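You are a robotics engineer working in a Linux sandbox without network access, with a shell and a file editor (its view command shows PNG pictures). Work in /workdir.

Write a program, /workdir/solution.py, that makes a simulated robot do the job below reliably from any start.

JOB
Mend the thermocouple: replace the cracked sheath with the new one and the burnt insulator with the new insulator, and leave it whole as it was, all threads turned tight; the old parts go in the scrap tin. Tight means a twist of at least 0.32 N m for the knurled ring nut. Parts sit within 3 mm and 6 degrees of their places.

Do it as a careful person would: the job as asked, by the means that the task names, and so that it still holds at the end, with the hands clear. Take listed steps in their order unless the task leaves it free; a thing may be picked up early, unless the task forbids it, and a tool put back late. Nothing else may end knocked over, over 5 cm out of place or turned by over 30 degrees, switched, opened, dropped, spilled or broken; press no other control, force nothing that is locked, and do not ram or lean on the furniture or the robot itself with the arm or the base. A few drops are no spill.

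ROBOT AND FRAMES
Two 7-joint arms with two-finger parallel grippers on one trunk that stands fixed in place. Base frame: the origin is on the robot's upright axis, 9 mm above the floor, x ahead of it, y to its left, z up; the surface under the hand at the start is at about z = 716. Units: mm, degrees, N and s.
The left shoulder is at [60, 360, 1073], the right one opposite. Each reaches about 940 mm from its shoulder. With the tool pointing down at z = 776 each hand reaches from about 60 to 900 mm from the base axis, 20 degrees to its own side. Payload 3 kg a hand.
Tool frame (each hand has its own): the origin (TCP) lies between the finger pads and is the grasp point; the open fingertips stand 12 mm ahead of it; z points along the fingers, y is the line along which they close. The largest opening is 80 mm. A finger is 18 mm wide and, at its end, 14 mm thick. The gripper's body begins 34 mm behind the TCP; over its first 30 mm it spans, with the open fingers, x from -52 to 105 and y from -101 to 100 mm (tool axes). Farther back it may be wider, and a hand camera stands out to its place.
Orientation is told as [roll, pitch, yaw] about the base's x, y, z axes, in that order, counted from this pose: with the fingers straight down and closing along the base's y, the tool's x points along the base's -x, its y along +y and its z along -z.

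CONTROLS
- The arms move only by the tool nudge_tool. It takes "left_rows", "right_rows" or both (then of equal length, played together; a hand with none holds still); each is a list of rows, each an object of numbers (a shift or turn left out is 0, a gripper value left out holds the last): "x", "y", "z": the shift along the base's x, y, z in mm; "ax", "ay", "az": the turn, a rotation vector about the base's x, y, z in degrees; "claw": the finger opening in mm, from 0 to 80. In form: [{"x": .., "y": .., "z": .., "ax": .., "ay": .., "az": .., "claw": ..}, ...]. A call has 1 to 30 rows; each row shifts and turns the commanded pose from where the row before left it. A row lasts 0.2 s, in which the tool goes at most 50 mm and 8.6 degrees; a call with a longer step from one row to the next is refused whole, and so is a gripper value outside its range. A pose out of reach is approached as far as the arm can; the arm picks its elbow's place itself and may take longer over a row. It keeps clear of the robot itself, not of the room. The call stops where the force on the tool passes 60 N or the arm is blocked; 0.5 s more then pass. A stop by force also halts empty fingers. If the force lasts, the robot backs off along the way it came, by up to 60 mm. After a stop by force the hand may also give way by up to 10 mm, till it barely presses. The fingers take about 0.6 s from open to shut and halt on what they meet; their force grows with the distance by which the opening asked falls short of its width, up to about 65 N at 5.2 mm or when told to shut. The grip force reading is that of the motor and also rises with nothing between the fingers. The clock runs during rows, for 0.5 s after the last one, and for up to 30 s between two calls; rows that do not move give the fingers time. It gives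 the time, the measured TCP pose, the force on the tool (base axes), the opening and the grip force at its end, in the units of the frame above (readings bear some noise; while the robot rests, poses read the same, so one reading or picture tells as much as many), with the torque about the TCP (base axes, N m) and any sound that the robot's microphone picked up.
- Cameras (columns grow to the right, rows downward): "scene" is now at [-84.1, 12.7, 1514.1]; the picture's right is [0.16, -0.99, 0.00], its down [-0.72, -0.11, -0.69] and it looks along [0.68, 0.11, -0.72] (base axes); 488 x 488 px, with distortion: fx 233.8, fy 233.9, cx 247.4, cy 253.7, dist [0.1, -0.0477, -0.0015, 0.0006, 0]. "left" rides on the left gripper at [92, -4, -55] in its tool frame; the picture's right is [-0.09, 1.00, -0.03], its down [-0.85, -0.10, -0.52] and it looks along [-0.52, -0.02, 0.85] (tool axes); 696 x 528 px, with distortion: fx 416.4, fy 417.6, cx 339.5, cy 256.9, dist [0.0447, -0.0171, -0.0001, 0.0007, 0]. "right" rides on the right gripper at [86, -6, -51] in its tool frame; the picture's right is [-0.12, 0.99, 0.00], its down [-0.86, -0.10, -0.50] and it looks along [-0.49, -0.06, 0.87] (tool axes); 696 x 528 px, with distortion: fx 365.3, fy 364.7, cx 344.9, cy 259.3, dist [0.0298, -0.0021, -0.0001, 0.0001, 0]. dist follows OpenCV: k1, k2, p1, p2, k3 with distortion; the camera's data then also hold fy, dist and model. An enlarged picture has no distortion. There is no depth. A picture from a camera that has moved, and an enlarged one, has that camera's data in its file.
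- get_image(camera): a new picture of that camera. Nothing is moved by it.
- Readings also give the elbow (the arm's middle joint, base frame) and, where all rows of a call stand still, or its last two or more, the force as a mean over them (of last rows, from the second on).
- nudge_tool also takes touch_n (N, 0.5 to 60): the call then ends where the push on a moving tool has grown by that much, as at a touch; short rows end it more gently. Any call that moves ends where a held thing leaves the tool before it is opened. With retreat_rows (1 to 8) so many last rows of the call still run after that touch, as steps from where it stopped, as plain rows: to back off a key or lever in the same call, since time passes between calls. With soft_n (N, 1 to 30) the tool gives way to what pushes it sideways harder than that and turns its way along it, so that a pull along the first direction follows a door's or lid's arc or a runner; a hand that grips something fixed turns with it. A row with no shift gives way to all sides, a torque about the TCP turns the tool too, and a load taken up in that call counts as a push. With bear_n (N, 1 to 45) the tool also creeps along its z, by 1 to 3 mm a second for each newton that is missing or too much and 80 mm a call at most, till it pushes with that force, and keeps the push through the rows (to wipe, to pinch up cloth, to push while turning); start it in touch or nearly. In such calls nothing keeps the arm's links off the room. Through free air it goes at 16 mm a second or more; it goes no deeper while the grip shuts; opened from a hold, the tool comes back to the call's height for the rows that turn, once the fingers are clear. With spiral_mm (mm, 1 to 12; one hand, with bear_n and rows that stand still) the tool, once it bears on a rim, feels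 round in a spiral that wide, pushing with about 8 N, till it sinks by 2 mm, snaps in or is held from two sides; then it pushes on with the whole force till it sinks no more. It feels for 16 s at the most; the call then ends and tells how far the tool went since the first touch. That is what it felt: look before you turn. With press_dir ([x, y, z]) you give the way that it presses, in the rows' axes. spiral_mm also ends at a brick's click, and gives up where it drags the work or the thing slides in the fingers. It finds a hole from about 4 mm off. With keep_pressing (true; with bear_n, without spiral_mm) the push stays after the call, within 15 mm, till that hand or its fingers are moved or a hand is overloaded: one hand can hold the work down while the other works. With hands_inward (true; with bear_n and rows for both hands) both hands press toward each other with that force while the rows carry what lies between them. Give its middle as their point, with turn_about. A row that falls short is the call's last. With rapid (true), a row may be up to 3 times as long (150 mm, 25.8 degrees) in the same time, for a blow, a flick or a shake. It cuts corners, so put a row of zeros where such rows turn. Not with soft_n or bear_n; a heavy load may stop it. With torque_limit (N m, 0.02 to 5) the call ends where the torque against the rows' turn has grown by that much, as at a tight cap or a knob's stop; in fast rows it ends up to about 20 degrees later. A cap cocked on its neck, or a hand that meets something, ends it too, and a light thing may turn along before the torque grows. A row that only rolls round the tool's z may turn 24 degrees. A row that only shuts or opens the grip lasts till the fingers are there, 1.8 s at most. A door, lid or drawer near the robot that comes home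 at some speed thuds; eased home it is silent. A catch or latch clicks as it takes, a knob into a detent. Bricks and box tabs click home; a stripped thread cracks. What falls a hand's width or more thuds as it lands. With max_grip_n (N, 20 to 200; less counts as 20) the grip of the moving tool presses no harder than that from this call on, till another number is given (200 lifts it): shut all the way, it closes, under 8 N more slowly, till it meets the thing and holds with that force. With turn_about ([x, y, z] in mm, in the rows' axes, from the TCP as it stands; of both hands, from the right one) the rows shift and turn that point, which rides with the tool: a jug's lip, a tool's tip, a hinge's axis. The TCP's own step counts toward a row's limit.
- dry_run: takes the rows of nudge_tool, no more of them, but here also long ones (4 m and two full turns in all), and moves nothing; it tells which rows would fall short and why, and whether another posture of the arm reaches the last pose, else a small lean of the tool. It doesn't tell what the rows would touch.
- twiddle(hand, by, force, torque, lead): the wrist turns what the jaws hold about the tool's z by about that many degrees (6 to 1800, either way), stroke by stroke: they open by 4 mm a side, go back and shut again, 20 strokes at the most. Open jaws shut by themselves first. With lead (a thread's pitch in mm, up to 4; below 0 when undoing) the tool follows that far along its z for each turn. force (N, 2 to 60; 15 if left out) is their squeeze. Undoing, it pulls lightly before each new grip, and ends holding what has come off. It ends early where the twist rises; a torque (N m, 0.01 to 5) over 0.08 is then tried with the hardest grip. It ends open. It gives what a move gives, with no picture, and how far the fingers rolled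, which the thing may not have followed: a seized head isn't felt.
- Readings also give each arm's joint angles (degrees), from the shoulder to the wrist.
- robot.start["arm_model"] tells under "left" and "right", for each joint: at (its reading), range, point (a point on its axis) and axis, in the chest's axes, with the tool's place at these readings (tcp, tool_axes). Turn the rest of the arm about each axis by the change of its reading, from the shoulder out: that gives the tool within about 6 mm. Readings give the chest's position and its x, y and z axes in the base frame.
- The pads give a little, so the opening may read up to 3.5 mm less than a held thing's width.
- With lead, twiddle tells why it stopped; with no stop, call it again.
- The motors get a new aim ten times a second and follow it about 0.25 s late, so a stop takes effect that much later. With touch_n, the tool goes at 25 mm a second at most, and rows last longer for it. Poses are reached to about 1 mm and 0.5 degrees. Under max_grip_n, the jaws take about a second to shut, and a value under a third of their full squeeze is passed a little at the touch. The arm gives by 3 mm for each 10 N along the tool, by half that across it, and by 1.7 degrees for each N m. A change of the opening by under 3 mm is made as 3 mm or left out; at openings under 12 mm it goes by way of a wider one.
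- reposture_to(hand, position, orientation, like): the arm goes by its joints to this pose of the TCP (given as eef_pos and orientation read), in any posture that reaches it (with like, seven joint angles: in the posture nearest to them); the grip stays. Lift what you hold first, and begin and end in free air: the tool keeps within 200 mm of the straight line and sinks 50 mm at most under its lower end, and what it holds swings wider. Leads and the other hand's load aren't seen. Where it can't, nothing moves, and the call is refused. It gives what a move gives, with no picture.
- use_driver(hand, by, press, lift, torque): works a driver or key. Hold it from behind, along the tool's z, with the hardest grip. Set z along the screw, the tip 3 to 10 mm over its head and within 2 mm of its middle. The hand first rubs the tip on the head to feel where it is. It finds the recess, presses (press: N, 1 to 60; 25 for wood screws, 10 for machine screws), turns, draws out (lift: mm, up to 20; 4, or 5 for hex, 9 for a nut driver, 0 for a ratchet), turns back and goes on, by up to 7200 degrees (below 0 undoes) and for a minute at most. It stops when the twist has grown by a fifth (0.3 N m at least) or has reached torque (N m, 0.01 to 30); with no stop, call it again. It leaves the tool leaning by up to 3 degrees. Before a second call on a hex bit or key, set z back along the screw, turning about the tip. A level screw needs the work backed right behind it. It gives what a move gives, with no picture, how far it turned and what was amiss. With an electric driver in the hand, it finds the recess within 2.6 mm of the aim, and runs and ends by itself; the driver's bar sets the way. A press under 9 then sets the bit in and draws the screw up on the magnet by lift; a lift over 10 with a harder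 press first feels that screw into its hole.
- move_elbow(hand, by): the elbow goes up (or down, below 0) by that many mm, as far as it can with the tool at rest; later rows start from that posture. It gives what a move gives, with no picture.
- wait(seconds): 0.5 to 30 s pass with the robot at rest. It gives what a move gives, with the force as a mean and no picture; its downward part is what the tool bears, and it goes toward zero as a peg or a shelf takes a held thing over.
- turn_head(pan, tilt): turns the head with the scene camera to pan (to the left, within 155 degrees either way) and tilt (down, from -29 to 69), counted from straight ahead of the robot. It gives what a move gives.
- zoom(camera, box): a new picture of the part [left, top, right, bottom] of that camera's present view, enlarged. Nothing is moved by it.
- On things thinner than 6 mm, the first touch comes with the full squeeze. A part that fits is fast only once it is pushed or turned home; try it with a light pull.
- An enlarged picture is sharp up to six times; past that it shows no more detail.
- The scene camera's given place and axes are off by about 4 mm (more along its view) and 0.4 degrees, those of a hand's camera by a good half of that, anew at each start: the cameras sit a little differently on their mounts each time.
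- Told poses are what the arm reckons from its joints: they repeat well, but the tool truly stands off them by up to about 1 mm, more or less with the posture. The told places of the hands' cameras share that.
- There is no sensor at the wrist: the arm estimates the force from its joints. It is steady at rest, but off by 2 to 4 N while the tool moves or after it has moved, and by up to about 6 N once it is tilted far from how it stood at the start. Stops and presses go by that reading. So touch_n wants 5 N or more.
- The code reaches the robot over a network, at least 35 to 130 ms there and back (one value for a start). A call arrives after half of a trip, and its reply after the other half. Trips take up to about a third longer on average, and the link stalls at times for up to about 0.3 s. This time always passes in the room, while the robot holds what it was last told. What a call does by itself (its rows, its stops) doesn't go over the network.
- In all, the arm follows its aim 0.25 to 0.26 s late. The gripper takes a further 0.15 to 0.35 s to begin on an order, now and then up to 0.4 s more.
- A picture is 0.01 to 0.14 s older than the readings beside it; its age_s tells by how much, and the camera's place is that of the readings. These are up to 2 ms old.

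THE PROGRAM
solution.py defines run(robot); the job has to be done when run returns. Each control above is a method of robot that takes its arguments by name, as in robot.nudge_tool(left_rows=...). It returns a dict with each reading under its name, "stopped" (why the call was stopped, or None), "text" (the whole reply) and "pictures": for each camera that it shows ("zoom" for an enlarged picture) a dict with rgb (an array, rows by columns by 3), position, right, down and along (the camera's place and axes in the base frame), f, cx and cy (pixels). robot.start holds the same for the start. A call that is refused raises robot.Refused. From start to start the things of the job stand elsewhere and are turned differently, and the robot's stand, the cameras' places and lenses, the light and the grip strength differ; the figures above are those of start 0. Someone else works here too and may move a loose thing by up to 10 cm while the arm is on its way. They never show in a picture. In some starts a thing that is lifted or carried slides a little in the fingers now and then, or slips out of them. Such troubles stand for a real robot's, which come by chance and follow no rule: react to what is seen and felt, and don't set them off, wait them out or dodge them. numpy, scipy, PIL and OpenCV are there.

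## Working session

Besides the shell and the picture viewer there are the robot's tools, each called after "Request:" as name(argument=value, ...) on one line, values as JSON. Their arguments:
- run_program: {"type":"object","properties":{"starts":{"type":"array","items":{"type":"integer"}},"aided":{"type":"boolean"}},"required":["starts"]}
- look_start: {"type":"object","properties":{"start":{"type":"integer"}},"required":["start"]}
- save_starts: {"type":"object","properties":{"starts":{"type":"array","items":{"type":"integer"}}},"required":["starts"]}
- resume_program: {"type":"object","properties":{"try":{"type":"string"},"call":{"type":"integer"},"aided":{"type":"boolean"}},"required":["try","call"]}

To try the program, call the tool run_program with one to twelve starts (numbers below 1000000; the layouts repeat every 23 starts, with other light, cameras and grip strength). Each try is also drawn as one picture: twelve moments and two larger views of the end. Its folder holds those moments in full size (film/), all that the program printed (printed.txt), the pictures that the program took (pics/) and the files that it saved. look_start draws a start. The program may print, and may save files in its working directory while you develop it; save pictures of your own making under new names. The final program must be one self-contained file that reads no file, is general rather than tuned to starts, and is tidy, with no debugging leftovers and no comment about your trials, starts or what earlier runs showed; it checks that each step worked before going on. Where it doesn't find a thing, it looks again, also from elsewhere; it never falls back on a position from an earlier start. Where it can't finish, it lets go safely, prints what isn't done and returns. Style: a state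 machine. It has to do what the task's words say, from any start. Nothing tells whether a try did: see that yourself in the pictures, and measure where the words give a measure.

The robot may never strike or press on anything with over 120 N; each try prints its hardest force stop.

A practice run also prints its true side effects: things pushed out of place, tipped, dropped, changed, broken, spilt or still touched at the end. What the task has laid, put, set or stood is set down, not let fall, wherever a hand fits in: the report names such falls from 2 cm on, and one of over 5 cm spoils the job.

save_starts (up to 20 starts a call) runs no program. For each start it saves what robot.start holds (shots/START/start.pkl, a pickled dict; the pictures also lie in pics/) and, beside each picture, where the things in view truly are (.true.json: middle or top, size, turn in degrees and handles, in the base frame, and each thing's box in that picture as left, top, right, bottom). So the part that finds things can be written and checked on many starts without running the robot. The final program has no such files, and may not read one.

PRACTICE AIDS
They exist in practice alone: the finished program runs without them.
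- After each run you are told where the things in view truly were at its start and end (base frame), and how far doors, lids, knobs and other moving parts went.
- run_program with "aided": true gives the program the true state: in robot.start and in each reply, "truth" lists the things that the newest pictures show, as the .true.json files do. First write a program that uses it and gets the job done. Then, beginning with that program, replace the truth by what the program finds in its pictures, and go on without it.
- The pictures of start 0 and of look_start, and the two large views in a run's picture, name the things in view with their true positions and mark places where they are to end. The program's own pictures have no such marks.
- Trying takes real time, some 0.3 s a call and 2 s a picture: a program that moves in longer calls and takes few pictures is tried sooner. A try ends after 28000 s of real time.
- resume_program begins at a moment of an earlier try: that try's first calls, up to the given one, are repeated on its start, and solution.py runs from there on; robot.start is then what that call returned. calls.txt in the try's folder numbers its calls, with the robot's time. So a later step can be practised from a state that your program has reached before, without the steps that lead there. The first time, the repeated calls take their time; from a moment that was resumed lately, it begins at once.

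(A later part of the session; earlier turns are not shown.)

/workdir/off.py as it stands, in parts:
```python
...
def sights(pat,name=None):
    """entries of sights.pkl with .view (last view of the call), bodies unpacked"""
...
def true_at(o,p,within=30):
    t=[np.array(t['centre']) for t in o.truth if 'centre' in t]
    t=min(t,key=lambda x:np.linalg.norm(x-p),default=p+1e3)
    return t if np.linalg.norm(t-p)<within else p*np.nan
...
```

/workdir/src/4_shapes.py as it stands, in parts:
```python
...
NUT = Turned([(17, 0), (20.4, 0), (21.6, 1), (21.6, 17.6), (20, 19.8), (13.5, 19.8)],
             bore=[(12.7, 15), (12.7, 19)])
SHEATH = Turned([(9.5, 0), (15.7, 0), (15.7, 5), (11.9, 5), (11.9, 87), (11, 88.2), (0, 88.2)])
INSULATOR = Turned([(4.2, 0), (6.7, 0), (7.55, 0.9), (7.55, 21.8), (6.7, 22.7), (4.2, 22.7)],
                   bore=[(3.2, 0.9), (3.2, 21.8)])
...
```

View /workdir/runs/018_start5/film.png

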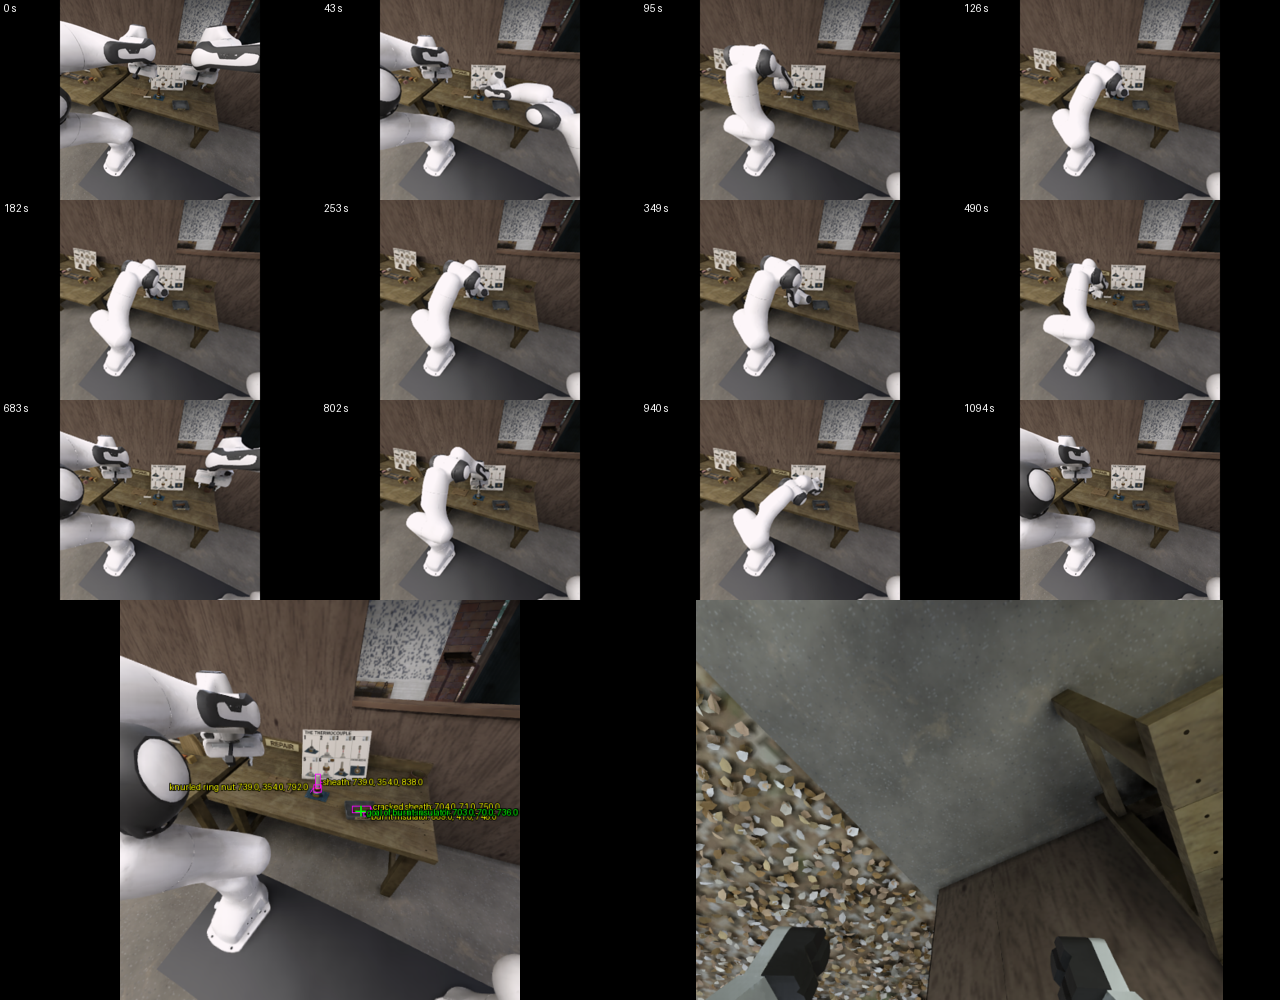

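```bash
cd /workdir && cat show.py; ./py show.py 018_start5 170 191 "knurled ring nut" 2>&1 | cut -c1-330
```

```text
"""show.py run first last : calls with readings; pictures -> v/t.jpg"""
from off import *
d='runs/'+sys.argv[1]; a,b=int(sys.argv[2]),int(sys.argv[3]); names=sys.argv[4].split(',') if len(sys.argv)>4 else []
ims=[];lab=[];c=-1
for n,k,r in records(d):
    if not isinstance(r,dict): print('refused',n,r); continue
    c+=1
    if not a<=c<=b: continue
    s='%d %s '%(c,n)
    side=None
    for sd in SIDES:
        if sd+'_rows' in k:
            side=sd; rows=k[sd+'_rows']
            s+='%s %d rows sum %s claw %s %s'%(sd[0],len(rows),np.round([sum(x.get(q,0) for x in rows) for q in('x','y','z','ax','ay','az')],1),[x['claw'] for x in rows if 'claw' in x],{q:v for q,v in k.items() if 'rows' not in q})
    if side: s+='\n     t%.0f %s %s F%s T%s gap %.1f %s'%(r['time_s'],r[side+'_eef_pos'],r[side+'_orientation'],r[side+'_wrist_force'],r[side+'_ft_torque'],r[side+'_finger_gap'],(r['stopped'] or '')[:70])
    else: s+=str(k)
    for q in r:
        if 'sound' in q or 'heard' in q: s+=' SOUND %s'%r[q]
    for t in r.get('truth') or []:
        if any(x in t['name'] for x in names) and r.get('pictures'): s+='\n        %s %s %s'%(t['name'],t.get('centre'),t.get('size'))
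    print(s)
    for p in r.get('pictures',{}).values(): ims.append(np.clip(p['rgb']*1.3,0,255).astype(np.uint8)); lab.append(c)
if ims: mont(ims,min(len(ims),3 if len(ims)!=4 else 2),sc=0.8 if len(ims)<5 else 0.6,labels=lab)
170 nudge_tool l 16 rows sum [-128.9    0.2 -115.7    2.1    3.3  -44.8] claw [] {}
     t348 [610.2, 352.1, 792.7] [0.2, 50.1, -119.8] F[0.5, 1.0, -2.0] T[0.04, -0.1, -0.05] gap 44.5 
171 zoom {'camera': 'left', 'box': [179, 246, 551, 528]}
        knurled ring nut [611.0, 353.0, 782.0] [46.0, 46.0, 21.0]
172 nudge_tool l 2 rows sum [ 1.9  0.4 -9.8 -0.3  0.1  0. ] claw [] {}
     t349 [612.7, 352.3, 782.9] [-0.3, 49.7, -120.1] F[1.7, -1.1, -3.1] T[0.29, -0.02, -0.02] gap 44.5 
173 nudge_tool l 7 rows sum [  0.   0. -30.   0.   0.   0.] claw [] {'touch_n': 8}
     t351 [613.0, 352.3, 754.4] [0.0, 50.0, -119.9] F[0.0, 0.0, 1.5] T[0.25, -0.26, -0.18] gap 44.5 
174 nudge_tool l 8 rows sum [  0.   0. -11.   0.   0.   0.] claw [] {'touch_n': 6}
     t352 [612.9, 352.3, 754.4] [0.0, 50.1, -119.8] F[-0.8, -0.6, -2.1] T[0.2, -0.19, -0.17] gap 44.5 stopped in row 3 (left hand): the force on the tool changed by as much
175 nudge_tool l 1 rows sum [0 0 0 0 0 0] claw [] {}
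     t352 [613.0, 352.4, 754.6] [0.1, 49.5, -119.7] F[-0.5, 0.9, -1.4] T[0.1, -0.17, -0.24] gap 44.5 
176 nudge_tool l 2 rows sum [ 0.  0. 10.  0.  0.  0.] claw [] {'touch_n': 45}
     t354 [612.9, 352.2, 764.1] [0.1, 49.4, -119.7] F[0.0, -0.5, -4.5] T[0.23, -0.18, -0.3] gap 44.5 
177 nudge_tool l 6 rows sum [-2.3 -0.7 28.5  0.5 -0.2 -0.2] claw [] {}
     t355 [610.0, 351.7, 793.0] [0.0, 50.1, -120.3] F[0.2, 1.1, -4.3] T[0.19, -0.11, -0.36] gap 44.5 
178 zoom {'camera': 'left', 'box': [174, 245, 547, 528]}
        knurled ring nut [611.0, 352.0, 782.0] [46.0, 46.0, 21.0]
179 nudge_tool l 2 rows sum [  1.7   1.8 -10.3  -0.3   0.2   0. ] claw [] {}
     t357 [611.7, 353.6, 782.8] [0.0, 50.1, -120.3] F[1.2, 0.3, -2.6] T[0.14, 0.0, -0.12] gap 44.5 
180 nudge_tool l 6 rows sum [  0.   0. -30.   0.   0.   0.] claw [] {'touch_n': 8}
     t358 [612.1, 353.3, 754.4] [0.0, 50.4, -120.3] F[-1.6, 1.7, 0.7] T[0.22, -0.26, -0.25] gap 44.5 
181 nudge_tool l 8 rows sum [  0.   0. -11.   0.   0.   0.] claw [] {'touch_n': 6}
     t360 [612.1, 353.2, 754.0] [0.0, 50.5, -120.2] F[-1.1, 1.4, -2.6] T[0.12, -0.23, -0.33] gap 44.5 stopped in row 3 (left hand): the force on the tool changed by as much
182 nudge_tool l 1 rows sum [0 0 0 0 0 0] claw [] {}
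     t360 [612.3, 353.3, 754.2] [-0.4, 50.1, -120.4] F[-1.2, 1.4, -1.9] T[0.13, -0.26, -0.37] gap 44.5 
183 nudge_tool l 2 rows sum [ 0.  0. 10.  0.  0.  0.] claw [] {'touch_n': 45}
     t361 [612.1, 353.6, 764.0] [0.1, 49.8, -120.1] F[-0.5, 0.7, -3.8] T[0.21, -0.16, -0.24] gap 44.5 
184 nudge_tool l 6 rows sum [-1.6 -1.6 28.9 -0.2 -0.2  0.1] claw [] {}
     t363 [610.5, 351.4, 792.8] [0.3, 49.8, -119.7] F[-0.4, 1.3, -3.1] T[0.02, -0.09, -0.19] gap 44.5 
185 zoom {'camera': 'left', 'box': [178, 244, 552, 528]}
        knurled ring nut [611.0, 352.0, 782.0] [46.0, 46.0, 21.0]
186 nudge_tool l 2 rows sum [ 1.5  1.  -9.9  0.   0.   0. ] claw [] {}
     t364 [611.8, 353.0, 783.1] [0.3, 49.8, -119.7] F[0.7, 0.9, -2.7] T[0.1, -0.02, -0.26] gap 44.5 
187 nudge_tool l 6 rows sum [  0.   0. -30.   0.   0.   0.] claw [] {'touch_n': 8}
     t366 [612.3, 352.3, 754.1] [0.4, 50.0, -119.7] F[1.5, -0.6, -0.4] T[0.38, -0.14, -0.19] gap 44.5 
188 nudge_tool l 8 rows sum [  0.   0. -11.   0.   0.   0.] claw [] {'touch_n': 6}
     t367 [612.2, 352.1, 754.1] [0.3, 49.8, -119.7] F[0.4, -1.1, -2.4] T[0.39, -0.1, -0.1] gap 44.5 stopped in row 3 (left hand): the force on the tool changed by as much
189 nudge_tool l 1 rows sum [0 0 0 0 0 0] claw [60.3238885187819] {}
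     t368 [612.1, 352.2, 754.0] [0.3, 49.8, -119.7] F[0.6, -0.9, -3.0] T[0.34, -0.09, -0.12] gap 60.6 
190 nudge_tool l 3 rows sum [ 0.  0. 20.  0.  0.  0.] claw [] {}
     t370 [611.9, 353.0, 773.5] [0.3, 49.8, -119.7] F[0.8, -0.2, -2.5] T[0.34, -0.21, -0.22] gap 60.6 
191 nudge_tool r 1 rows sum [0 0 0 0 0 0] claw [] {}
     t370 [390.4, -549.7, 1113.4] [0.0, 0.1, -29.9] F[-0.3, 0.7, 1.1] T[-0.23, -0.05, -0.03] gap 60.0 
```

```bash
cd /workdir && cat > t_load.py <<'EOF'
from off import *
for o in sights(sys.argv[1],'sight_load'):
    t=true_at(o,o.before.middle)
    nm={NUT:'nut',SHEATH:'sheath',INSULATOR:'ins'}[o.before.shapes[0]]
    tl=o.view.tool
    tr=[x for x in o.truth if 'centre' in x and np.allclose(x['centre'],t)]
    print(o.run,o.call,nm,'true-before',t-o.before.middle,'true-after',t-o.after.middle,'tilt %.1f %.1f'%(o.before.tilt,o.after.tilt), tr and {k:v for k,v in tr[0].items() if k not in('name','centre','box','turn')})
EOF
./py t_load.py '018*' | cut -c1-200
```

```text
018/10 266 nut true-before [ 0.2  -0.91 -1.01] true-after [ 0.81 -1.17 -1.01] tilt 0.2 0.2 {'size': [45.0, 45.0, 20.0], 'yaw': -79.0, 'tilt': 0, 'foot_top_z': [763.0, 784.0]}
018/10 281 sheath true-before [ 0.01 -0.15 -2.61] true-after [ 0.48 -0.18 -2.41] tilt 92.5 92.5 {'size': [32.0, 30.0, 91.0], 'yaw': -2.0, 'tilt': 89, 'foot_top_z': [757.0, 803.0]}
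018/10 296 ins true-before [-0.23 -0.4   0.03] true-after [-0.24 -0.12  0.  ] tilt 0.3 0.3 {'size': [16.0, 16.0, 23.0], 'yaw': -112.0, 'tilt': 0, 'foot_top_z': [764.0, 787.0]}
018/10 308 ins true-before [ 1.69 -0.38  0.4 ] true-after [ 0.16 -0.25  0.52] tilt 0.2 0.2 {'size': [16.0, 16.0, 23.0], 'yaw': -170.0, 'tilt': 0, 'foot_top_z': [765.0, 788.0]}
018/10 319 ins true-before [ 0.16 -0.24  0.18] true-after [-0.73  0.02  0.4 ] tilt 0.1 0.1 {'size': [16.0, 16.0, 23.0], 'yaw': -140.0, 'tilt': 0, 'foot_top_z': [764.0, 788.0]}
018/10 339 ins true-before [ 0.25 -0.43  0.06] true-after [ 0.57 -0.1   0.49] tilt 0.3 0.3 {'size': [16.0, 16.0, 23.0], 'yaw': 100.0, 'tilt': 0, 'foot_top_z': [768.0, 792.0]}
018/10 355 ins true-before [-0.41 -0.74 -0.62] true-after [-0.69 -0.93 -0.54] tilt 0.2 0.2 {'size': [16.0, 16.0, 23.0], 'yaw': -86.0, 'tilt': 0, 'foot_top_z': [880.0, 904.0]}
018/10 376 ins true-before [ 0.51 -0.06 -0.94] true-after [-0.26 -0.73 -0.73] tilt 0.5 0.5 {'size': [16.0, 16.0, 23.0], 'yaw': -167.0, 'tilt': 0, 'foot_top_z': [880.0, 904.0]}
018/10 397 ins true-before [-0.15 -0.03 -0.91] true-after [-0.7  -0.74 -0.64] tilt 0.2 0.2 {'size': [16.0, 16.0, 23.0], 'yaw': -97.0, 'tilt': 0, 'foot_top_z': [881.0, 904.0]}
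018/10 456 sheath true-before [-0.48  1.84 -0.77] true-after [-0.14  2.49 -0.92] tilt 0.5 0.3 {'size': [32.0, 30.0, 91.0], 'yaw': -82.0, 'tilt': 0, 'foot_top_z': [881.0, 972.0]}
018/10 482 nut true-before [ 0.28 -2.21 -0.1 ] true-after [ 0.94 -0.35 -0.35] tilt 0.1 0.1 {'size': [45.0, 45.0, 20.0], 'yaw': 59.0, 'tilt': 0, 'foot_top_z': [892.0, 912.0]}
018/12 255 nut true-before [-0.76  1.16  1.28] true-after [-0.72  0.65  1.35] tilt 0.1 0.1 {'size': [45.0, 45.0, 21.0], 'yaw': -28.0, 'tilt': 0, 'foot_top_z': [773.0, 794.0]}
018/12 271 sheath true-before [-0.86  1.6  -0.44] true-after [-0.43  0.9   0.85] tilt 92.6 92.6 {'size': [33.0, 31.0, 92.0], 'yaw': -1.0, 'tilt': 92, 'foot_top_z': [768.0, 815.0]}
018/12 288 ins true-before [-0.18  0.68  1.06] true-after [-0.47  0.69  0.62] tilt 0.2 0.2 {'size': [16.0, 16.0, 24.0], 'yaw': -120.0, 'tilt': 0, 'foot_top_z': [778.0, 801.0]}
018/12 305 ins true-before [-0.99 -0.97  0.61] true-after [ 0.09 -1.13  0.11] tilt 0.2 0.2 {'size': [16.0, 16.0, 24.0], 'yaw': -15.0, 'tilt': 0, 'foot_top_z': [894.0, 918.0]}
018/12 354 sheath true-before [-1.25 -0.14 -0.23] true-after [-0.18 -0.56 -0.47] tilt 0.1 0.3 {'size': [33.0, 31.0, 92.0], 'yaw': -117.0, 'tilt': 1, 'foot_top_z': [894.0, 987.0]}
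018/12 380 nut true-before [ 0.3  -1.71 -0.26] true-after [-0.45 -0.1  -0.5 ] tilt 0.6 0.6 {'size': [45.0, 45.0, 21.0], 'yaw': 82.0, 'tilt': 0, 'foot_top_z': [905.0, 926.0]}
018/19 247 nut true-before [-0.82  0.52 -1.13] true-after [-0.67  0.06 -1.06] tilt 0.3 0.3 {'size': [44.0, 44.0, 20.0], 'yaw': 89.0, 'tilt': 0, 'foot_top_z': [769.0, 790.0]}
018/19 261 sheath true-before [ 0.42  0.87 -0.04] true-after [0.63 0.6  0.14] tilt 92.4 92.4 {'size': [32.0, 30.0, 90.0], 'yaw': -129.0, 'tilt': 92, 'foot_top_z': [771.0, 807.0]}
018/19 278 ins true-before [ 0.57  0.36 -0.73] true-after [0.95 0.64 0.  ] tilt 0.2 0.2 {'size': [15.0, 15.0, 23.0], 'yaw': -46.0, 'tilt': 0, 'foot_top_z': [775.0, 798.0]}
018/3 190 nut true-before [ 0.56  0.88 -1.75] true-after [ 1.05 -1.4   0.28] tilt 0.2 7.5 {'size': [43.0, 43.0, 20.0], 'yaw': 113.0, 'tilt': 0, 'foot_top_z': [773.0, 793.0]}
018/3 205 sheath true-before [ 0.32 -0.96  0.19] true-after [ 0.09 -0.58 -1.35] tilt 92.2 92.2 {'size': [31.0, 29.0, 87.0], 'yaw': 20.0, 'tilt': 92, 'foot_top_z': [774.0, 811.0]}
018/3 220 ins true-before [-0.56 -0.16 -1.14] true-after [-0.8  -0.66 -1.35] tilt 0.2 0.2 {'size': [15.0, 15.0, 22.0], 'yaw': -111.0, 'tilt': 1, 'foot_top_z': [774.0, 797.0]}
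018/3 231 ins true-before [ 0.08  0.15 -0.57] true-after [-0.09 -0.52 -0.66] tilt 0.1 0.1 {'size': [15.0, 15.0, 22.0], 'yaw': -95.0, 'tilt': 0, 'foot_top_z': [773.0, 796.0]}
018/3 245 ins true-before [-0.59 -0.22 -1.19] true-after [-0.9   0.33 -1.43] tilt 0.1 0.1 {'size': [15.0, 15.0, 22.0], 'yaw': -21.0, 'tilt': 0, 'foot_top_z': [777.0, 799.0]}
018/3 261 ins true-before [ 1.14  0.16 -1.44] true-after [ 0.17  0.4  -1.02] tilt 0.0 0.0 {'size': [15.0, 15.0, 22.0], 'yaw': 15.0, 'tilt': 0, 'foot_top_z': [885.0, 907.0]}
018/3 283 ins true-before [ 1.14 -0.87 -1.15] true-after [ 0.46  0.36 -0.86] tilt 0.3 0.3 {'size': [15.0, 15.0, 22.0], 'yaw': -141.0, 'tilt': 0, 'foot_top_z': [884.0, 907.0]}
018/3 311 ins true-before [ 0.44  0.86 -1.27] true-after [ 0.04  0.94 -1.06] tilt 0.5 0.5 {'size': [15.0, 15.0, 22.0], 'yaw': -52.0, 'tilt': 0, 'foot_top_z': [885.0, 907.0]}
018/3 333 sheath true-before [ 0.75  1.22 -1.19] true-after [ 0.55  1.13 -1.02] tilt 0.2 0.5 {'size': [31.0, 29.0, 87.0], 'yaw': -26.0, 'tilt': 0, 'foot_top_z': [884.0, 972.0]}
018/3 357 nut true-before [-0.54  0.09  0.53] true-after [-0.26  0.81  0.42] tilt 0.3 0.3 {'size': [43.0, 43.0, 20.0], 'yaw': -154.0, 'tilt': 0, 'foot_top_z': [897.0, 917.0]}
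018/5 171 nut true-before [-0.7  -0.96 -3.98] true-after [ 0.91 -0.66 -4.1 ] tilt 0.3 0.3 {'size': [46.0, 46.0, 21.0], 'yaw': -45.0, 'tilt': 3, 'foot_top_z': [770.0, 793.0]}
018/5 178 nut true-before [ 1.12 -1.27 -4.4 ] true-after [ 0.62 -0.26 -4.53] tilt 0.3 0.3 {'size': [46.0, 46.0, 21.0], 'yaw': -45.0, 'tilt': 2, 'foot_top_z': [770.0, 794.0]}
018/5 185 nut true-before [ 0.12  0.07 -4.33] true-after [ 0.54 -0.98 -4.16] tilt 0.1 0.1 {'size': [46.0, 46.0, 21.0], 'yaw': -45.0, 'tilt': 2, 'foot_top_z': [770.0, 793.0]}
018/5 219 sheath true-before [0.12 0.84 0.33] true-after [-0.45  0.6  -0.04] tilt 92.5 92.5 {'size': [33.0, 32.0, 94.0], 'yaw': 28.0, 'tilt': 93, 'foot_top_z': [770.0, 819.0]}
018/5 235 ins true-before [ 0.61 -0.1   0.66] true-after [-0.1  -0.14 -0.26] tilt 0.3 0.3 {'size': [16.0, 16.0, 24.0], 'yaw': -71.0, 'tilt': 0, 'foot_top_z': [776.0, 800.0]}
018/5 246 ins true-before [-0.66 -0.25  0.7 ] true-after [-1.25 -0.11  0.39] tilt 0.1 0.1 {'size': [16.0, 16.0, 24.0], 'yaw': -128.0, 'tilt': 0, 'foot_top_z': [776.0, 800.0]}
018/5 260 ins true-before [ 0.49 -0.57 -0.53] true-after [ 0.53 -0.47 -0.58] tilt 0.3 0.3 {'size': [16.0, 16.0, 24.0], 'yaw': 96.0, 'tilt': 0, 'foot_top_z': [779.0, 803.0]}
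018/5 276 ins true-before [-0.31 -0.29  0.48] true-after [0.82 0.15 0.17] tilt 0.2 0.2 {'size': [16.0, 16.0, 24.0], 'yaw': -102.0, 'tilt': 0, 'foot_top_z': [900.0, 924.0]}
018/5 297 ins true-before [0.22 0.26 0.83] true-after [-0.61 -0.29  0.32] tilt 0.0 0.0 {'size': [16.0, 16.0, 24.0], 'yaw': -83.0, 'tilt': 0, 'foot_top_z': [899.0, 924.0]}
018/5 372 ins true-before [0.78 0.09 0.22] true-after [ 0.18 -0.25 -0.8 ] tilt 0.1 0.1 {'size': [16.0, 16.0, 24.0], 'yaw': 4.0, 'tilt': 0, 'foot_top_z': [899.0, 923.0]}
018/5 396 sheath true-before [ 0.47  0.22 -0.02] true-after [ 0.05 -1.12 -0.02] tilt 0.3 0.4 {'size': [33.0, 32.0, 94.0], 'yaw': 156.0, 'tilt': 0, 'foot_top_z': [776.0, 871.0]}
018/5 412 sheath true-before [ 0.65 -0.53  0.98] true-after [0.   0.2  0.81] tilt 0.4 0.3 {'size': [33.0, 32.0, 94.0], 'yaw': 156.0, 'tilt': 0, 'foot_top_z': [900.0, 994.0]}
018/5 433 nut true-before [ 0.21 -0.8   0.43] true-after [-0.34  0.17  0.25] tilt 0.1 0.1 {'size': [46.0, 46.0, 21.0], 'yaw': 10.0, 'tilt': 0, 'foot_top_z': [912.0, 933.0]}
018/6 286 nut true-before [0.39 0.74 0.27] true-after [0.94 0.55 0.21] tilt 0.2 0.2 {'size': [43.0, 43.0, 20.0], 'yaw': 40.0, 'tilt': 0, 'foot_top_z': [770.0, 791.0]}
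018/6 303 sheath true-before [ 0.7  -2.09 -0.89] true-after [ 0.32 -2.12 -0.27] tilt 92.8 92.8 {'size': [31.0, 30.0, 88.0], 'yaw': -166.0, 'tilt': 93, 'foot_top_z': [767.0, 807.0]}
018/6 319 ins true-before [0.19 0.06 0.7 ] true-after [-0.34 -0.72 -0.06] tilt 0.2 0.2 {'size': [15.0, 15.0, 23.0], 'yaw': -92.0, 'tilt': 0, 'foot_top_z': [771.0, 794.0]}
018/6 339 ins true-before [-0.6  -0.18  1.54] true-after [ 0.09 -0.09  1.28] tilt 0.3 0.3 {'size': [15.0, 15.0, 23.0], 'yaw': -47.0, 'tilt': 0, 'foot_top_z': [771.0, 794.0]}
018/6 380 ins true-before [0.28 0.65 0.21] true-after [0.38 0.07 0.02] tilt 0.1 0.1 {'size': [15.0, 15.0, 23.0], 'yaw': -96.0, 'tilt': 0, 'foot_top_z': [773.0, 796.0]}
018/6 397 ins true-before [0.86 1.05 0.63] true-after [1.03 0.16 0.39] tilt 0.3 0.3 {'size': [15.0, 15.0, 23.0], 'yaw': -162.0, 'tilt': 0, 'foot_top_z': [884.0, 907.0]}
018/6 420 ins true-before [-0.    1.76  0.63] true-after [ 0.35 -0.05 -0.28] tilt 0.3 0.3 {'size': [15.0, 15.0, 23.0], 'yaw': -26.0, 'tilt': 0, 'foot_top_z': [885.0, 907.0]}
018/6 440 sheath true-before [ 1.47 -0.36 -1.41] true-after [ 1.43 -0.07 -1.29] tilt 0.1 0.2 {'size': [31.0, 30.0, 88.0], 'yaw': 122.0, 'tilt': 0, 'foot_top_z': [883.0, 971.0]}
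018/6 502 nut true-before [-0.44  0.23  0.83] true-after [ 0.53 -0.05  0.71] tilt 0.1 0.1 {'size': [43.0, 43.0, 20.0], 'yaw': -59.0, 'tilt': 0, 'foot_top_z': [896.0, 916.0]}
018/8 334 nut true-before [-0.47 -1.31 -3.4 ] true-after [ 0.07 -0.12 -1.43] tilt 0.0 1.6 {'size': [46.0, 46.0, 21.0], 'yaw': -20.0, 'tilt': 0, 'foot_top_z': [779.0, 800.0]}
018/8 350 sheath true-before [ 0.09  0.06 -1.03] true-after [-0.45  0.12 -2.46] tilt 92.4 92.4 {'size': [33.0, 32.0, 94.0], 'yaw': -76.0, 'tilt': 92, 'foot_top_z': [782.0, 820.0]}
018/8 365 ins true-before [-0.09 -1.29 -2.58] true-after [-0.27 -1.04 -2.72] tilt 0.3 0.3 {'size': [16.0, 16.0, 24.0], 'yaw': -95.0, 'tilt': 0, 'foot_top_z': [779.0, 803.0]}
018/8 379 ins true-before [-0.04 -0.6  -2.55] true-after [ 0.13 -0.56 -2.12] tilt 0.1 0.1 {'size': [16.0, 16.0, 24.0], 'yaw': 177.0, 'tilt': 0, 'foot_top_z': [784.0, 808.0]}
018/8 397 ins true-before [ 1.59  0.8  -3.24] true-after [-0.31  0.25 -2.8 ] tilt 0.3 0.3 {'size': [16.0, 16.0, 24.0], 'yaw': -23.0, 'tilt': 0, 'foot_top_z': [899.0, 923.0]}
018/8 419 ins true-before [ 1.44  0.73 -2.99] true-after [-0.2   0.74 -2.22] tilt 0.1 0.1 {'size': [16.0, 16.0, 24.0], 'yaw': -110.0, 'tilt': 0, 'foot_top_z': [900.0, 924.0]}
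018/8 441 sheath true-before [ 1.28  0.44 -3.29] true-after [-0.12  1.02 -2.6 ] tilt 0.2 0.5 {'size': [33.0, 32.0, 94.0], 'yaw': 173.0, 'tilt': 1, 'foot_top_z': [899.0, 994.0]}
018/8 463 nut true-before [-0.87  0.86 -2.09] true-after [-0.39  0.4  -1.98] tilt 0.3 0.3 {'size': [46.0, 46.0, 21.0], 'yaw': 9.0, 'tilt': 0, 'foot_top_z': [912.0, 934.0]}
018/9 248 nut true-before [-0.03  0.92 -0.8 ] true-after [-0.99 -0.47 -0.57] tilt 0.0 0.0 {'size': [43.0, 43.0, 20.0], 'yaw': -120.0, 'tilt': 0, 'foot_top_z': [767.0, 786.0]}
018/9 263 sheath true-before [-0.19  0.41 -0.88] true-after [0.21 0.32 0.48] tilt 92.5 92.5 {'size': [31.0, 29.0, 87.0], 'yaw': 60.0, 'tilt': 93, 'foot_top_z': [768.0, 801.0]}
018/9 278 ins true-before [-0.35 -0.3   0.03] true-after [ 0.11  0.31 -0.16] tilt 0.4 0.4 {'size': [15.0, 15.0, 22.0], 'yaw': -45.0, 'tilt': 0, 'foot_top_z': [768.0, 790.0]}
018/9 290 ins true-before [ 0.28  0.46 -0.53] true-after [ 0.44 -0.35 -0.1 ] tilt 0.3 0.3 {'size': [15.0, 15.0, 22.0], 'yaw': 90.0, 'tilt': 0, 'foot_top_z': [768.0, 790.0]}
018/9 303 ins true-before [ 0.49  0.41 -0.89] true-after [ 0.31 -0.29 -0.6 ] tilt 0.2 0.2 {'size': [15.0, 15.0, 22.0], 'yaw': -90.0, 'tilt': 0, 'foot_top_z': [767.0, 789.0]}
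018/9 322 ins true-before [-0.07 -0.93  0.29] true-after [ 0.33 -0.51  1.  ] tilt 0.3 0.3 {'size': [15.0, 15.0, 22.0], 'yaw': 60.0, 'tilt': 0, 'foot_top_z': [771.0, 794.0]}
018/9 339 ins true-before [ 0.72 -0.42 -1.2 ] true-after [-0.17  0.45 -0.97] tilt 0.1 0.1 {'size': [15.0, 15.0, 22.0], 'yaw': -114.0, 'tilt': 0, 'foot_top_z': [878.0, 900.0]}
018/9 360 ins true-before [ 0.25  0.61 -1.33] true-after [-0.09  1.37 -0.93] tilt 0.5 0.5 {'size': [15.0, 15.0, 22.0], 'yaw': 120.0, 'tilt': 0, 'foot_top_z': [878.0, 901.0]}
018/9 381 ins true-before [ 0.69  0.33 -0.82] true-after [-0.08  1.32 -0.31] tilt 0.1 0.1 {'size': [15.0, 15.0, 22.0], 'yaw': -75.0, 'tilt': 0, 'foot_top_z': [877.0, 900.0]}
018/9 403 sheath true-before [-0.44  0.6  -0.87] true-after [-0.16  0.38 -1.06] tilt 0.4 0.4 {'size': [31.0, 29.0, 87.0], 'yaw': -123.0, 'tilt': 0, 'foot_top_z': [877.0, 965.0]}
018/9 423 nut true-before [-0.01  0.24 -0.36] true-after [ 0.06 -0.51 -0.29] tilt 0.3 0.3 {'size': [43.0, 43.0, 20.0], 'yaw': -99.0, 'tilt': 0, 'foot_top_z': [889.0, 908.0]}
```

```bash
cd /workdir && ./lg 018_start6 290 520 230 | cut -c1-230
```

```text
 #291 set_down(left) goal B([644 176 724.7]) dz 0.9 m[0.35, 0.77, 0.77]
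== SCRAP_SHEATH #291 t=505 cpu=22
 #291 next_leg((48 items), None, None) -> Leg(6.4 right (72, 13, (0, 0, 0)) S(2.8 [772 146 856] h0/l72.0 q[39 66 2 60 -107 40 -55]) -> S(1.6 [771 -227 741] h-75/l-20.5 q[7 60 -0 74 26 52 -116]) True)
 #297 take(<cracked sheath HELD>) gap 22.6 F[-1.3 5.4 1.5] T[-0.29, 0.03, -0.32] err[0.1 0.4 0.2] q[33 67 11 60 -114 44 -57] wrist 124
 #303 sight_load(right) in tool: top [12.4 0.1 -3.6] axis lean 71.9 y 0.2 m[0.54, 0.56, 0.56]
 #308 set_down(right) goal B([756.2 -156.2 744.6] tilt 92.5@-75) dz 1.2 m[0.54, 0.56, 0.56]
== READ_STACK #308 t=549 cpu=25
== UNSTACK #312 t=563 cpu=25
 #312 next_leg((5 items), None, None) -> Leg(2.0 left (0, 6, (0, 0, 0)) S(1.9 [772 146 843] h-165/l0.0 q[19 50 -3 75 3 54 30]) -> S(0.1 [630 272 741] h-180/l0.0 q[7 38 2 118 -3 24 11]) True)
 #316 take(<sound insulator HELD>) gap 14.4 F[-0.1 0.4 -0.5] T[-0.11, -0.11, 0.15] err[-0.5 0.2 -0.5] q[8 51 12 75 -11 55 38] wrist 132
 #319 sight_load(left) in tool: top [-0.9 0.4 -7.2] axis lean 0.2 y -0.2 m[0.31, 0.56, 0.56]
 #324 set_down(left) goal B([630 272 724.7]) dz -0.9 m[0.31, 0.56, 0.56]
== SCRAP_INSULATOR #324 t=584 cpu=26
 #324 next_leg((B([751.4 -246.5 728.7]), B([746.9 -222.6 728.7]), B([743.3 -203.5 728.7])), None, None) -> Leg(10.6 right (30, 10, (0, 0, -5)) S(3.4 [769 145 820] h15/l30.0 q[42 71 -10 51 -6 31 -150]) -> S(5.2 [744 -223 746] h15/l
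 #330 take(<burnt insulator HELD>) gap 14.4 F[-1.5 1.1 -0.2] T[-0.22, -0.21, 0.06] err[-0.1 0.6 0.1] q[29 72 14 49 -38 35 -138] wrist 129
Setback while putting the burnt insulator into the tin: the burnt insulator cannot be laid into the tin in this grip
== RECOVER #334 t=616 cpu=30
 #339 sight_load(right) in tool: top [4.5 0.2 -4.1] axis lean 30.2 y -0.1 m[0.52, 0.44, 0.44]
 #344 set_down(right) goal B([558 314 724.7]) dz 0.5 m[0.52, 0.44, 0.44]
== SCRAP_INSULATOR #365 t=670 cpu=35
 #365 next_leg((B([749.9 -244.6 728.7]), B([745.2 -220.9 728.7]), B([741.5 -201.9 728.7])), None, None) -> Leg(5.6 right (-15, 5, (4.5, 0, 0)) S(1.0 [555 311 742] h-120/l-14.9 q[50 78 7 45 -6 43 -5]) -> S(2.1 [741 -222 745] h-165/
 #370 sight_loose(right, <burnt insulator LOOSE>, h-120/l-14.9) B([557.6 314.6 725.2] tilt 0.2@-15) m[0.69, 0.69, 10.90]
 #370 next_leg((B([749.9 -244.6 728.7]), B([745.2 -220.9 728.7]), B([741.5 -201.9 728.7])), None, None) -> Leg(4.6 right (-15, 5, (4.5, 0, 0)) S(0.8 [555 311 742] h-120/l-14.9 q[50 78 7 44 -6 43 -5]) -> S(1.9 [741 -222 745] h-165/
 #375 take(<burnt insulator HELD>) gap 13.7 F[1 0.1 -1.2] T[-0.13, 0.02, 0.16] err[-0.4 0.1 -0.2] q[47 79 13 44 -14 43 -3] wrist 136 m[0.64, 10.86]
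 #380 sight_load(right) in tool: top [-6.1 0.2 -5.1] axis lean -15.1 y 0.0 m[0.42, 0.54, 0.54]
 #385 set_down(right) goal B([745.3 -221.9 728.7]) dz 0.3 m[0.42, 0.54, 0.54]
== RESTACK #385 t=718 cpu=40
 #385 next_leg((B([771.9 145.8 803.3])), (20 items), None) -> Leg(3.3 left (42, 6, (0, 0, 0)) S(0.4 [750 271 743] h-45/l42.0 q[7 50 -0 97 96 25 53]) -> S(2.1 [772 146 820] h-90/l42.0 q[13 53 -6 79 59 57 62]) True)
 #389 sight_loose(left, <new insulator LOOSE>, h-45/l42.0) B([751.5 270.6 725.7]) m[0.72, 0.72, 10.79]
 #389 next_leg((B([771.9 145.8 803.3])), (20 items), None) -> Leg(2.3 left (42, 6, (0, 0, 0)) S(0.1 [752 271 742] h-45/l42.0 q[7 50 -0 97 95 25 54]) -> S(1.9 [772 146 820] h-90/l42.0 q[13 53 -6 79 59 57 62]) True)
 #394 take(<new insulator HELD>) gap 13.7 F[-0.2 1.3 -0.8] T[-0.34, 0.01, -0.03] err[0.6 -0.3 0.9] q[-1 51 9 97 89 20 54] wrist 89 m[0.65, 10.74]
 #397 sight_load(left) in tool: top [2.5 0.4 -5 ] axis lean 41.7 y 0.1 m[0.37, 0.54, 0.54]
 #399 sight_tip(left) -> [0.1 -0.3 0 ] m[0.65]
 #403 thread_on(left) -> 1.77 gap 13.7 F[-1 0.7 -1.9] T[-0.23, -0.06, 0.08] err[1.2 -0.1 0 ] q[5 52 6 80 49 52 66] m[0.37, 0.54, 0.54, 0.65]
 #408 sight_seat(left, <new insulator MOUNTED>, h-90/l42.0) -> inf m[0.46, 10.06]
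 #410 sight_seat(left, <new insulator MOUNTED>, h-110/l-15.0) -> 0.62 m[0.57, 10.71]
 #410 next_leg((B([771.9 145.8 826 ])), (20 items), None) -> Leg(2.1 left (30, 6, (0, 0, 0)) S(0.2 [632 272 742] h-135/l30.2 q[-2 46 6 100 21 57 32]) -> S(1.9 [772 146 843] h-90/l30.0 q[10 49 2 81 38 50 77]) True)
 #412 sight_loose(left, <sound insulator LOOSE>, h-135/l30.2) B([629.4 270.7 725.4] tilt 0.2@64) m[0.78, 0.78, 10.94]
 #412 next_leg((B([771.9 145.8 826 ])), (20 items), None) -> Leg(2.0 left (30, 6, (0, 0, 0)) S(0.0 [629 271 742] h-150/l30.2 q[-1 48 6 96 14 63 25]) -> S(1.9 [772 146 843] h-90/l30.0 q[10 49 2 81 38 50 77]) True)
 #417 take(<sound insulator HELD>) gap 14.0 F[-0.2 0.1 -0.8] T[-0.13, -0.1, 0.1] err[0.6 -0.2 -0 ] q[4 48 0 95 18 64 23] wrist 124 m[0.75, 10.83]
 #420 sight_load(left) in tool: top [2.2 0.8 -6.7] axis lean 29.8 y 0.6 m[0.29, 0.54, 0.54]
 #422 sight_tip(left) -> [-0.1 -0.1 0 ] m[0.57]
 #425 thread_on(left) -> 1.47 gap 13.7 F[-0.4 0.4 0.3] T[-0.11, -0.15, 0.05] err[0.5 -0.1 0 ] q[11 49 0 81 38 51 77] m[0.29, 0.54, 0.54, 0.57]
 #430 sight_seat(left, <sound insulator MOUNTED>, h-90/l30.0) -> 0.56 m[0.52, 10.74]
== FIT_SHEATH #430 t=795 cpu=45
 #430 next_leg((B([771.9 145.8 780.5])), (15 items), None) -> Leg(2.6 left (15, 13, (0, 0, 0)) S(0.2 [696 98 802] h-105/l15.0 q[24 45 -5 93 27 44 76]) -> S(2.5 [772 146 856] h-150/l15.0 q[14 59 -0 56 11 76 40]) True)
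 #432 sight_loose(left, <new sheath LOOSE>, h-105/l15.0) B([697.1 97.3 727.1]) m[0.69, 0.69, 10.96]
 #432 next_leg((B([771.9 145.8 780.5])), (15 items), None) -> Leg(2.5 left (15, 13, (0, 0, 0)) S(0.1 [697 97 803] h-105/l15.0 q[24 45 -5 93 27 44 76]) -> S(2.4 [772 146 856] h-150/l15.0 q[14 59 -0 56 11 76 40]) True)
 #437 take(<new sheath HELD>) gap 23.8 F[-0.9 0.8 -0.9] T[-0.22, -0.06, 0.27] err[0.4 -0.1 -0.2] q[23 45 -3 93 26 44 76] wrist 146 m[0.67, 10.94]
 #440 sight_load(left) in tool: top [3.5 0.4 -12.6] axis lean 15.1 y 0.3 m[0.30, 0.58, 0.58]
 #442 sight_tip(left) -> [-0.3 -0.4 0 ] m[0.64]
 #446 thread_on(left) -> 2.38 gap 23.8 F[-0.3 -0.4 -1.1] T[-0.15, -0.08, 0.14] err[0.4 -0.6 0 ] q[15 59 -1 56 11 76 40] m[0.30, 0.58, 0.58, 0.64]
 #451 sight_seat(left, <new sheath MOUNTED>, h-150/l15.0) -> 0.88 m[0.57, 10.50]
== FIT_NUT #451 t=827 cpu=49
 #451 stroke(B([771.9 145.8 771.1])) -> Leg(2.7 left (50, 6, (0.0, 0.0, 0.0)) S(0.0 [772 146 785] h-110/l50.0 q[6 70 -1 53 50 79 55]) -> S(0.0 [772 146 785] h-45/l50.0 q[9 51 10 90 105 18 48]) True)
 #451 next_leg((B([771.9 145.8 771.1])), (Grip(lean=50, depth=6, offset=(0.0, 0.0, 0.0), cost=0.0)), (left)) -> Leg(2.5 left (50, 6, (0.0, 0.0, 0.0)) S(0.3 [644 176 739] h45/l50.1 q[25 45 1 110 -86 47 -34]) -> S(2.2 [772 146 785] 
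 #454 sight_loose(left, <ring nut LOOSE>, h45/l50.1) B([645.3 177.5 724.8] tilt 0.2@-60) m[0.74, 0.74, 10.94]
 #454 next_leg((B([771.9 145.8 771.1])), (Grip(lean=50, depth=6, offset=(0.0, 0.0, 0.0), cost=0.0)), (left)) -> Leg(2.1 left (50, 6, (0.0, 0.0, 0.0)) S(0.1 [645 177 739] h45/l50.1 q[25 45 1 110 -86 47 -34]) -> S(2.0 [772 146 785] 
 #459 take(<ring nut HELD>) gap 42.9 F[0 0.2 1.5] T[-0.24, -0.12, 0.0] err[-0.1 -0.3 0 ] q[36 45 -12 110 -79 41 -35] wrist 87 m[0.74, 10.96]
 #461 thread_on(left) -> RAISED gap 0.0 F[0.8 0.6 1.1] T[-0.23, 0.01, -0.14] err[0 0 0] q[36 28 -10 118 -74 44 -47]
Setback while putting the ring nut back: the left hand was stopped in row 3 (left hand): the held thing left the tool; the commanded pose is now the measured one
== RECOVER #461 t=846 cpu=50
 #468 sight_seat(left, <ring nut MOUNTED>, h-180/l-15.0) -> inf m[0.17]
 #470 sight_seat(left, <ring nut MOUNTED>, h-110/l-15.0) -> inf m[0.17]
 #490 sight_loose(left, <ring nut LOOSE>, h-180/l-15.0) B([642.8 179.5 724.1]) m[0.70, 0.70, 10.89]
== FIT_NUT #490 t=906 cpu=58
 #490 stroke(B([771.9 145.8 771.1])) -> Leg(2.7 left (50, 6, (0.0, 0.0, 0.0)) S(0.0 [772 146 785] h-110/l50.0 q[6 70 -1 53 50 79 55]) -> S(0.0 [772 146 785] h-45/l50.0 q[9 51 10 90 105 18 48]) True)
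 #490 next_leg((B([771.9 145.8 771.1])), (Grip(lean=50, depth=6, offset=(0.0, 0.0, 0.0), cost=0.0)), (left)) -> Leg(2.5 left (50, 6, (0.0, 0.0, 0.0)) S(0.2 [643 179 738] h45/l50.0 q[25 44 1 110 -87 47 -34]) -> S(2.2 [772 146 785] 
 #492 sight_loose(left, <ring nut LOOSE>, h45/l50.0) B([642.7 180.4 724.8]) m[0.72, 0.72, 10.93]
 #492 next_leg((B([771.9 145.8 771.1])), (Grip(lean=50, depth=6, offset=(0.0, 0.0, 0.0), cost=0.0)), (left)) -> Leg(2.1 left (50, 6, (0.0, 0.0, 0.0)) S(0.1 [643 180 739] h45/l50.0 q[25 44 1 110 -87 47 -34]) -> S(2.0 [772 146 785] 
 #497 take(<ring nut HELD>) gap 42.9 F[0.3 0.6 0.7] T[-0.24, -0.07, 0.04] err[0 0.1 -0.1] q[25 44 1 110 -87 47 -34] wrist 87 m[0.74, 10.96]
 #502 sight_load(left) in tool: top [4.2 0.6 -4.7] axis lean 49.9 y -0.0 m[0.73, 0.73, 0.73]
 #504 sight_tip(left) -> [0.3 -0.7 0 ] m[0.52]
 #509 thread_on(left) -> 7.28 gap 41.7 F[-0.3 0.9 -0.7] T[-0.3, -0.2, -0.02] err[-0.5 0.1 0 ] q[2 52 19 90 100 13 47] m[0.73, 0.73, 0.73, 0.52]
== TIGHTEN #509 t=945 cpu=59
 #510 stroke(-110.00) -> (-65.08, None) [772.1 145.8 778 ] gap 41.7 F[-0.2 1 -2 ] T[-0.24, 0.1, -0.14] err[0 1 -0] q[2 69 8 55 42 76 57]
 #516 stroke(-110.00) -> (-64.92, None) [772.2 145.9 777.8] gap 42.5 F[3.4 -1.7 -1.6] T[-0.25, 0.13, -0.08] err[0.2 0.2 -0.3] q[3 70 4 53 45 78 57]
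 #520 stroke(-110.00) -> (-64.92, None) [772.3 145.9 777.6] gap 42.9 F[-1.6 0.5 -1 ] T[-0.36, -0.05, -0.08] err[-0 -0.4 -0.1] q[2 70 7 53 43 78 58]
```

```bash
cd /workdir && sed -n 178,197p runs/018_start9/log.txt | cut -c1-250
```

```text
  #588 stroke(0.00) -> (-49.85, None) [766.4   6.3 767.6] gap 42.0 F[6.  0.8 0. ] T[-0.54, 0.3, -0.23] err[0.3 0.1 0.1] q[ 47.  63. -32.  79. -77.   3. -62.] m[] 0.0s
  #592 stroke(0.00) -> (-49.55, None) [766.5   6.3 767.5] gap 42.2 F[ 2.6 -2.6  0.1] T[0.05, -0.03, 0.08] err[ 0.3 -0.   0.2] q[ 48.  64. -33.  79. -76.   2. -62.] m[] 0.0s
  #596 stroke(0.00) -> (-49.45, None) [766.4   6.3 767.3] gap 41.2 F[4.2 1.5 0.5] T[-0.4, 0.15, -0.14] err[ 0.9 -0.  -0.2] q[ 48.  64. -32.  79. -76.   3. -61.] m[] 0.0s
  #600 stroke(0.00) -> (-49.35, None) [766.4   6.2 767.2] gap 42.0 F[ 6.  -0.2  1.8] T[-1.22, 0.15, -0.3] err[ 1.  -0.2 -0.1] q[ 48.  64. -33.  79. -73.   3. -64.] m[] 0.0s
  #604 stroke(0.00) -> (-19.75, stopped in row 4 (left hand): the torque grew by the amount asked; the commanded pose is n) [766.3   6.3 767.1] gap 42.2 F[ 3.6  3.  -0.9] T[-0.34, 0.21, -1.16] err[0. 0. 0.] q[ 46.  64. -21.  73. -52.  37. -69.] m[] 0
  #609 stroke(20.00, 2.00) -> (-1.05, stopped in row 3 (left hand): the torque grew by the amount asked; the commanded pose is n) [766.3   6.3 767.1] gap 41.2 F[-3.2  6.8  1.9] T[-0.83, -0.58, -1.26] err[0. 0. 0.] q[ 45.  72. -17.  55. -40.  59. -68.
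== VERIFY #611 t=1083 cpu=54
  #614 sight_seat(left, <ring nut MOUNTED>, h-180/l-15.0) -> 0.09  m['0.52', '10.76'] 0.3s
  #635 sight_loose(right, <cracked sheath SCRAPPED>, h-180/l30.0) -> None B([ 707.8 -199.7  742.2] tilt 92.5@150) m['0.60', '0.60', '10.81'] 0.4s
  #640 sight_loose(right, <burnt insulator LOST>, h-180/l30.0) -> RAISED B([ 670.  -147.4  725.9] tilt 0.3@-161) m['0.63', '0.41', '0.63', '10.03'] 0.8s
Setback while checking the work: the burnt insulator is not where it was
== RECOVER #640 t=1150 cpu=60
  #660 sight_loose(right, <burnt insulator SCRAPPED>, h-180/l-15.0) -> None B([ 668.5 -147.3  726.4] tilt 0.0@0) m['0.68', '0.68', '10.58'] 0.4s
== VERIFY #660 t=1195 cpu=66
  #664 sight_seat(left, <ring nut MOUNTED>, h-180/l-15.0) -> -0.17  m['0.52', '10.76'] 0.4s
  #684 sight_loose(right, <cracked sheath SCRAPPED>, h-180/l30.0) -> None B([ 708.  -199.6  742.4] tilt 92.5@150) m['0.38', '0.09', '0.53', '10.82'] 0.5s
  #689 sight_loose(right, <burnt insulator LOST>, h-180/l30.0) -> RAISED B([ 668.5 -147.3  726.4] tilt 0.0@0) m['0.55', '0.37', '0.55', '10.03'] 0.8s
Setback while checking the work: the burnt insulator is not where it was
== RECOVER #689 t=1266 cpu=72
  #710 sight_loose(right, <burnt insulator SCRAPPED>, h-180/l-15.0) -> None B([ 668.5 -147.2  726.6] tilt 0.0@0) m['0.73', '0.73', '10.38'] 0.4s
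```

```bash
cd /workdir && ./py show.py 018_start9 635 640 | grep -c zoom; cp v/t.jpg v/a.jpg; grep -c move_elbow runs/018_start*/calls.txt; grep -n move_elbow runs/018_start9/calls.txt | head -3 | cut -c1-200
```

```text
3
runs/018_start10/calls.txt:20
runs/018_start12/calls.txt:30
runs/018_start19/calls.txt:21
runs/018_start3/calls.txt:17
runs/018_start5/calls.txt:17
runs/018_start6/calls.txt:29
runs/018_start8/calls.txt:11
runs/018_start9/calls.txt:14
20:20 36.9 s move_elbow
27:27 57.0 s move_elbow
76:76 160.5 s move_elbow
```

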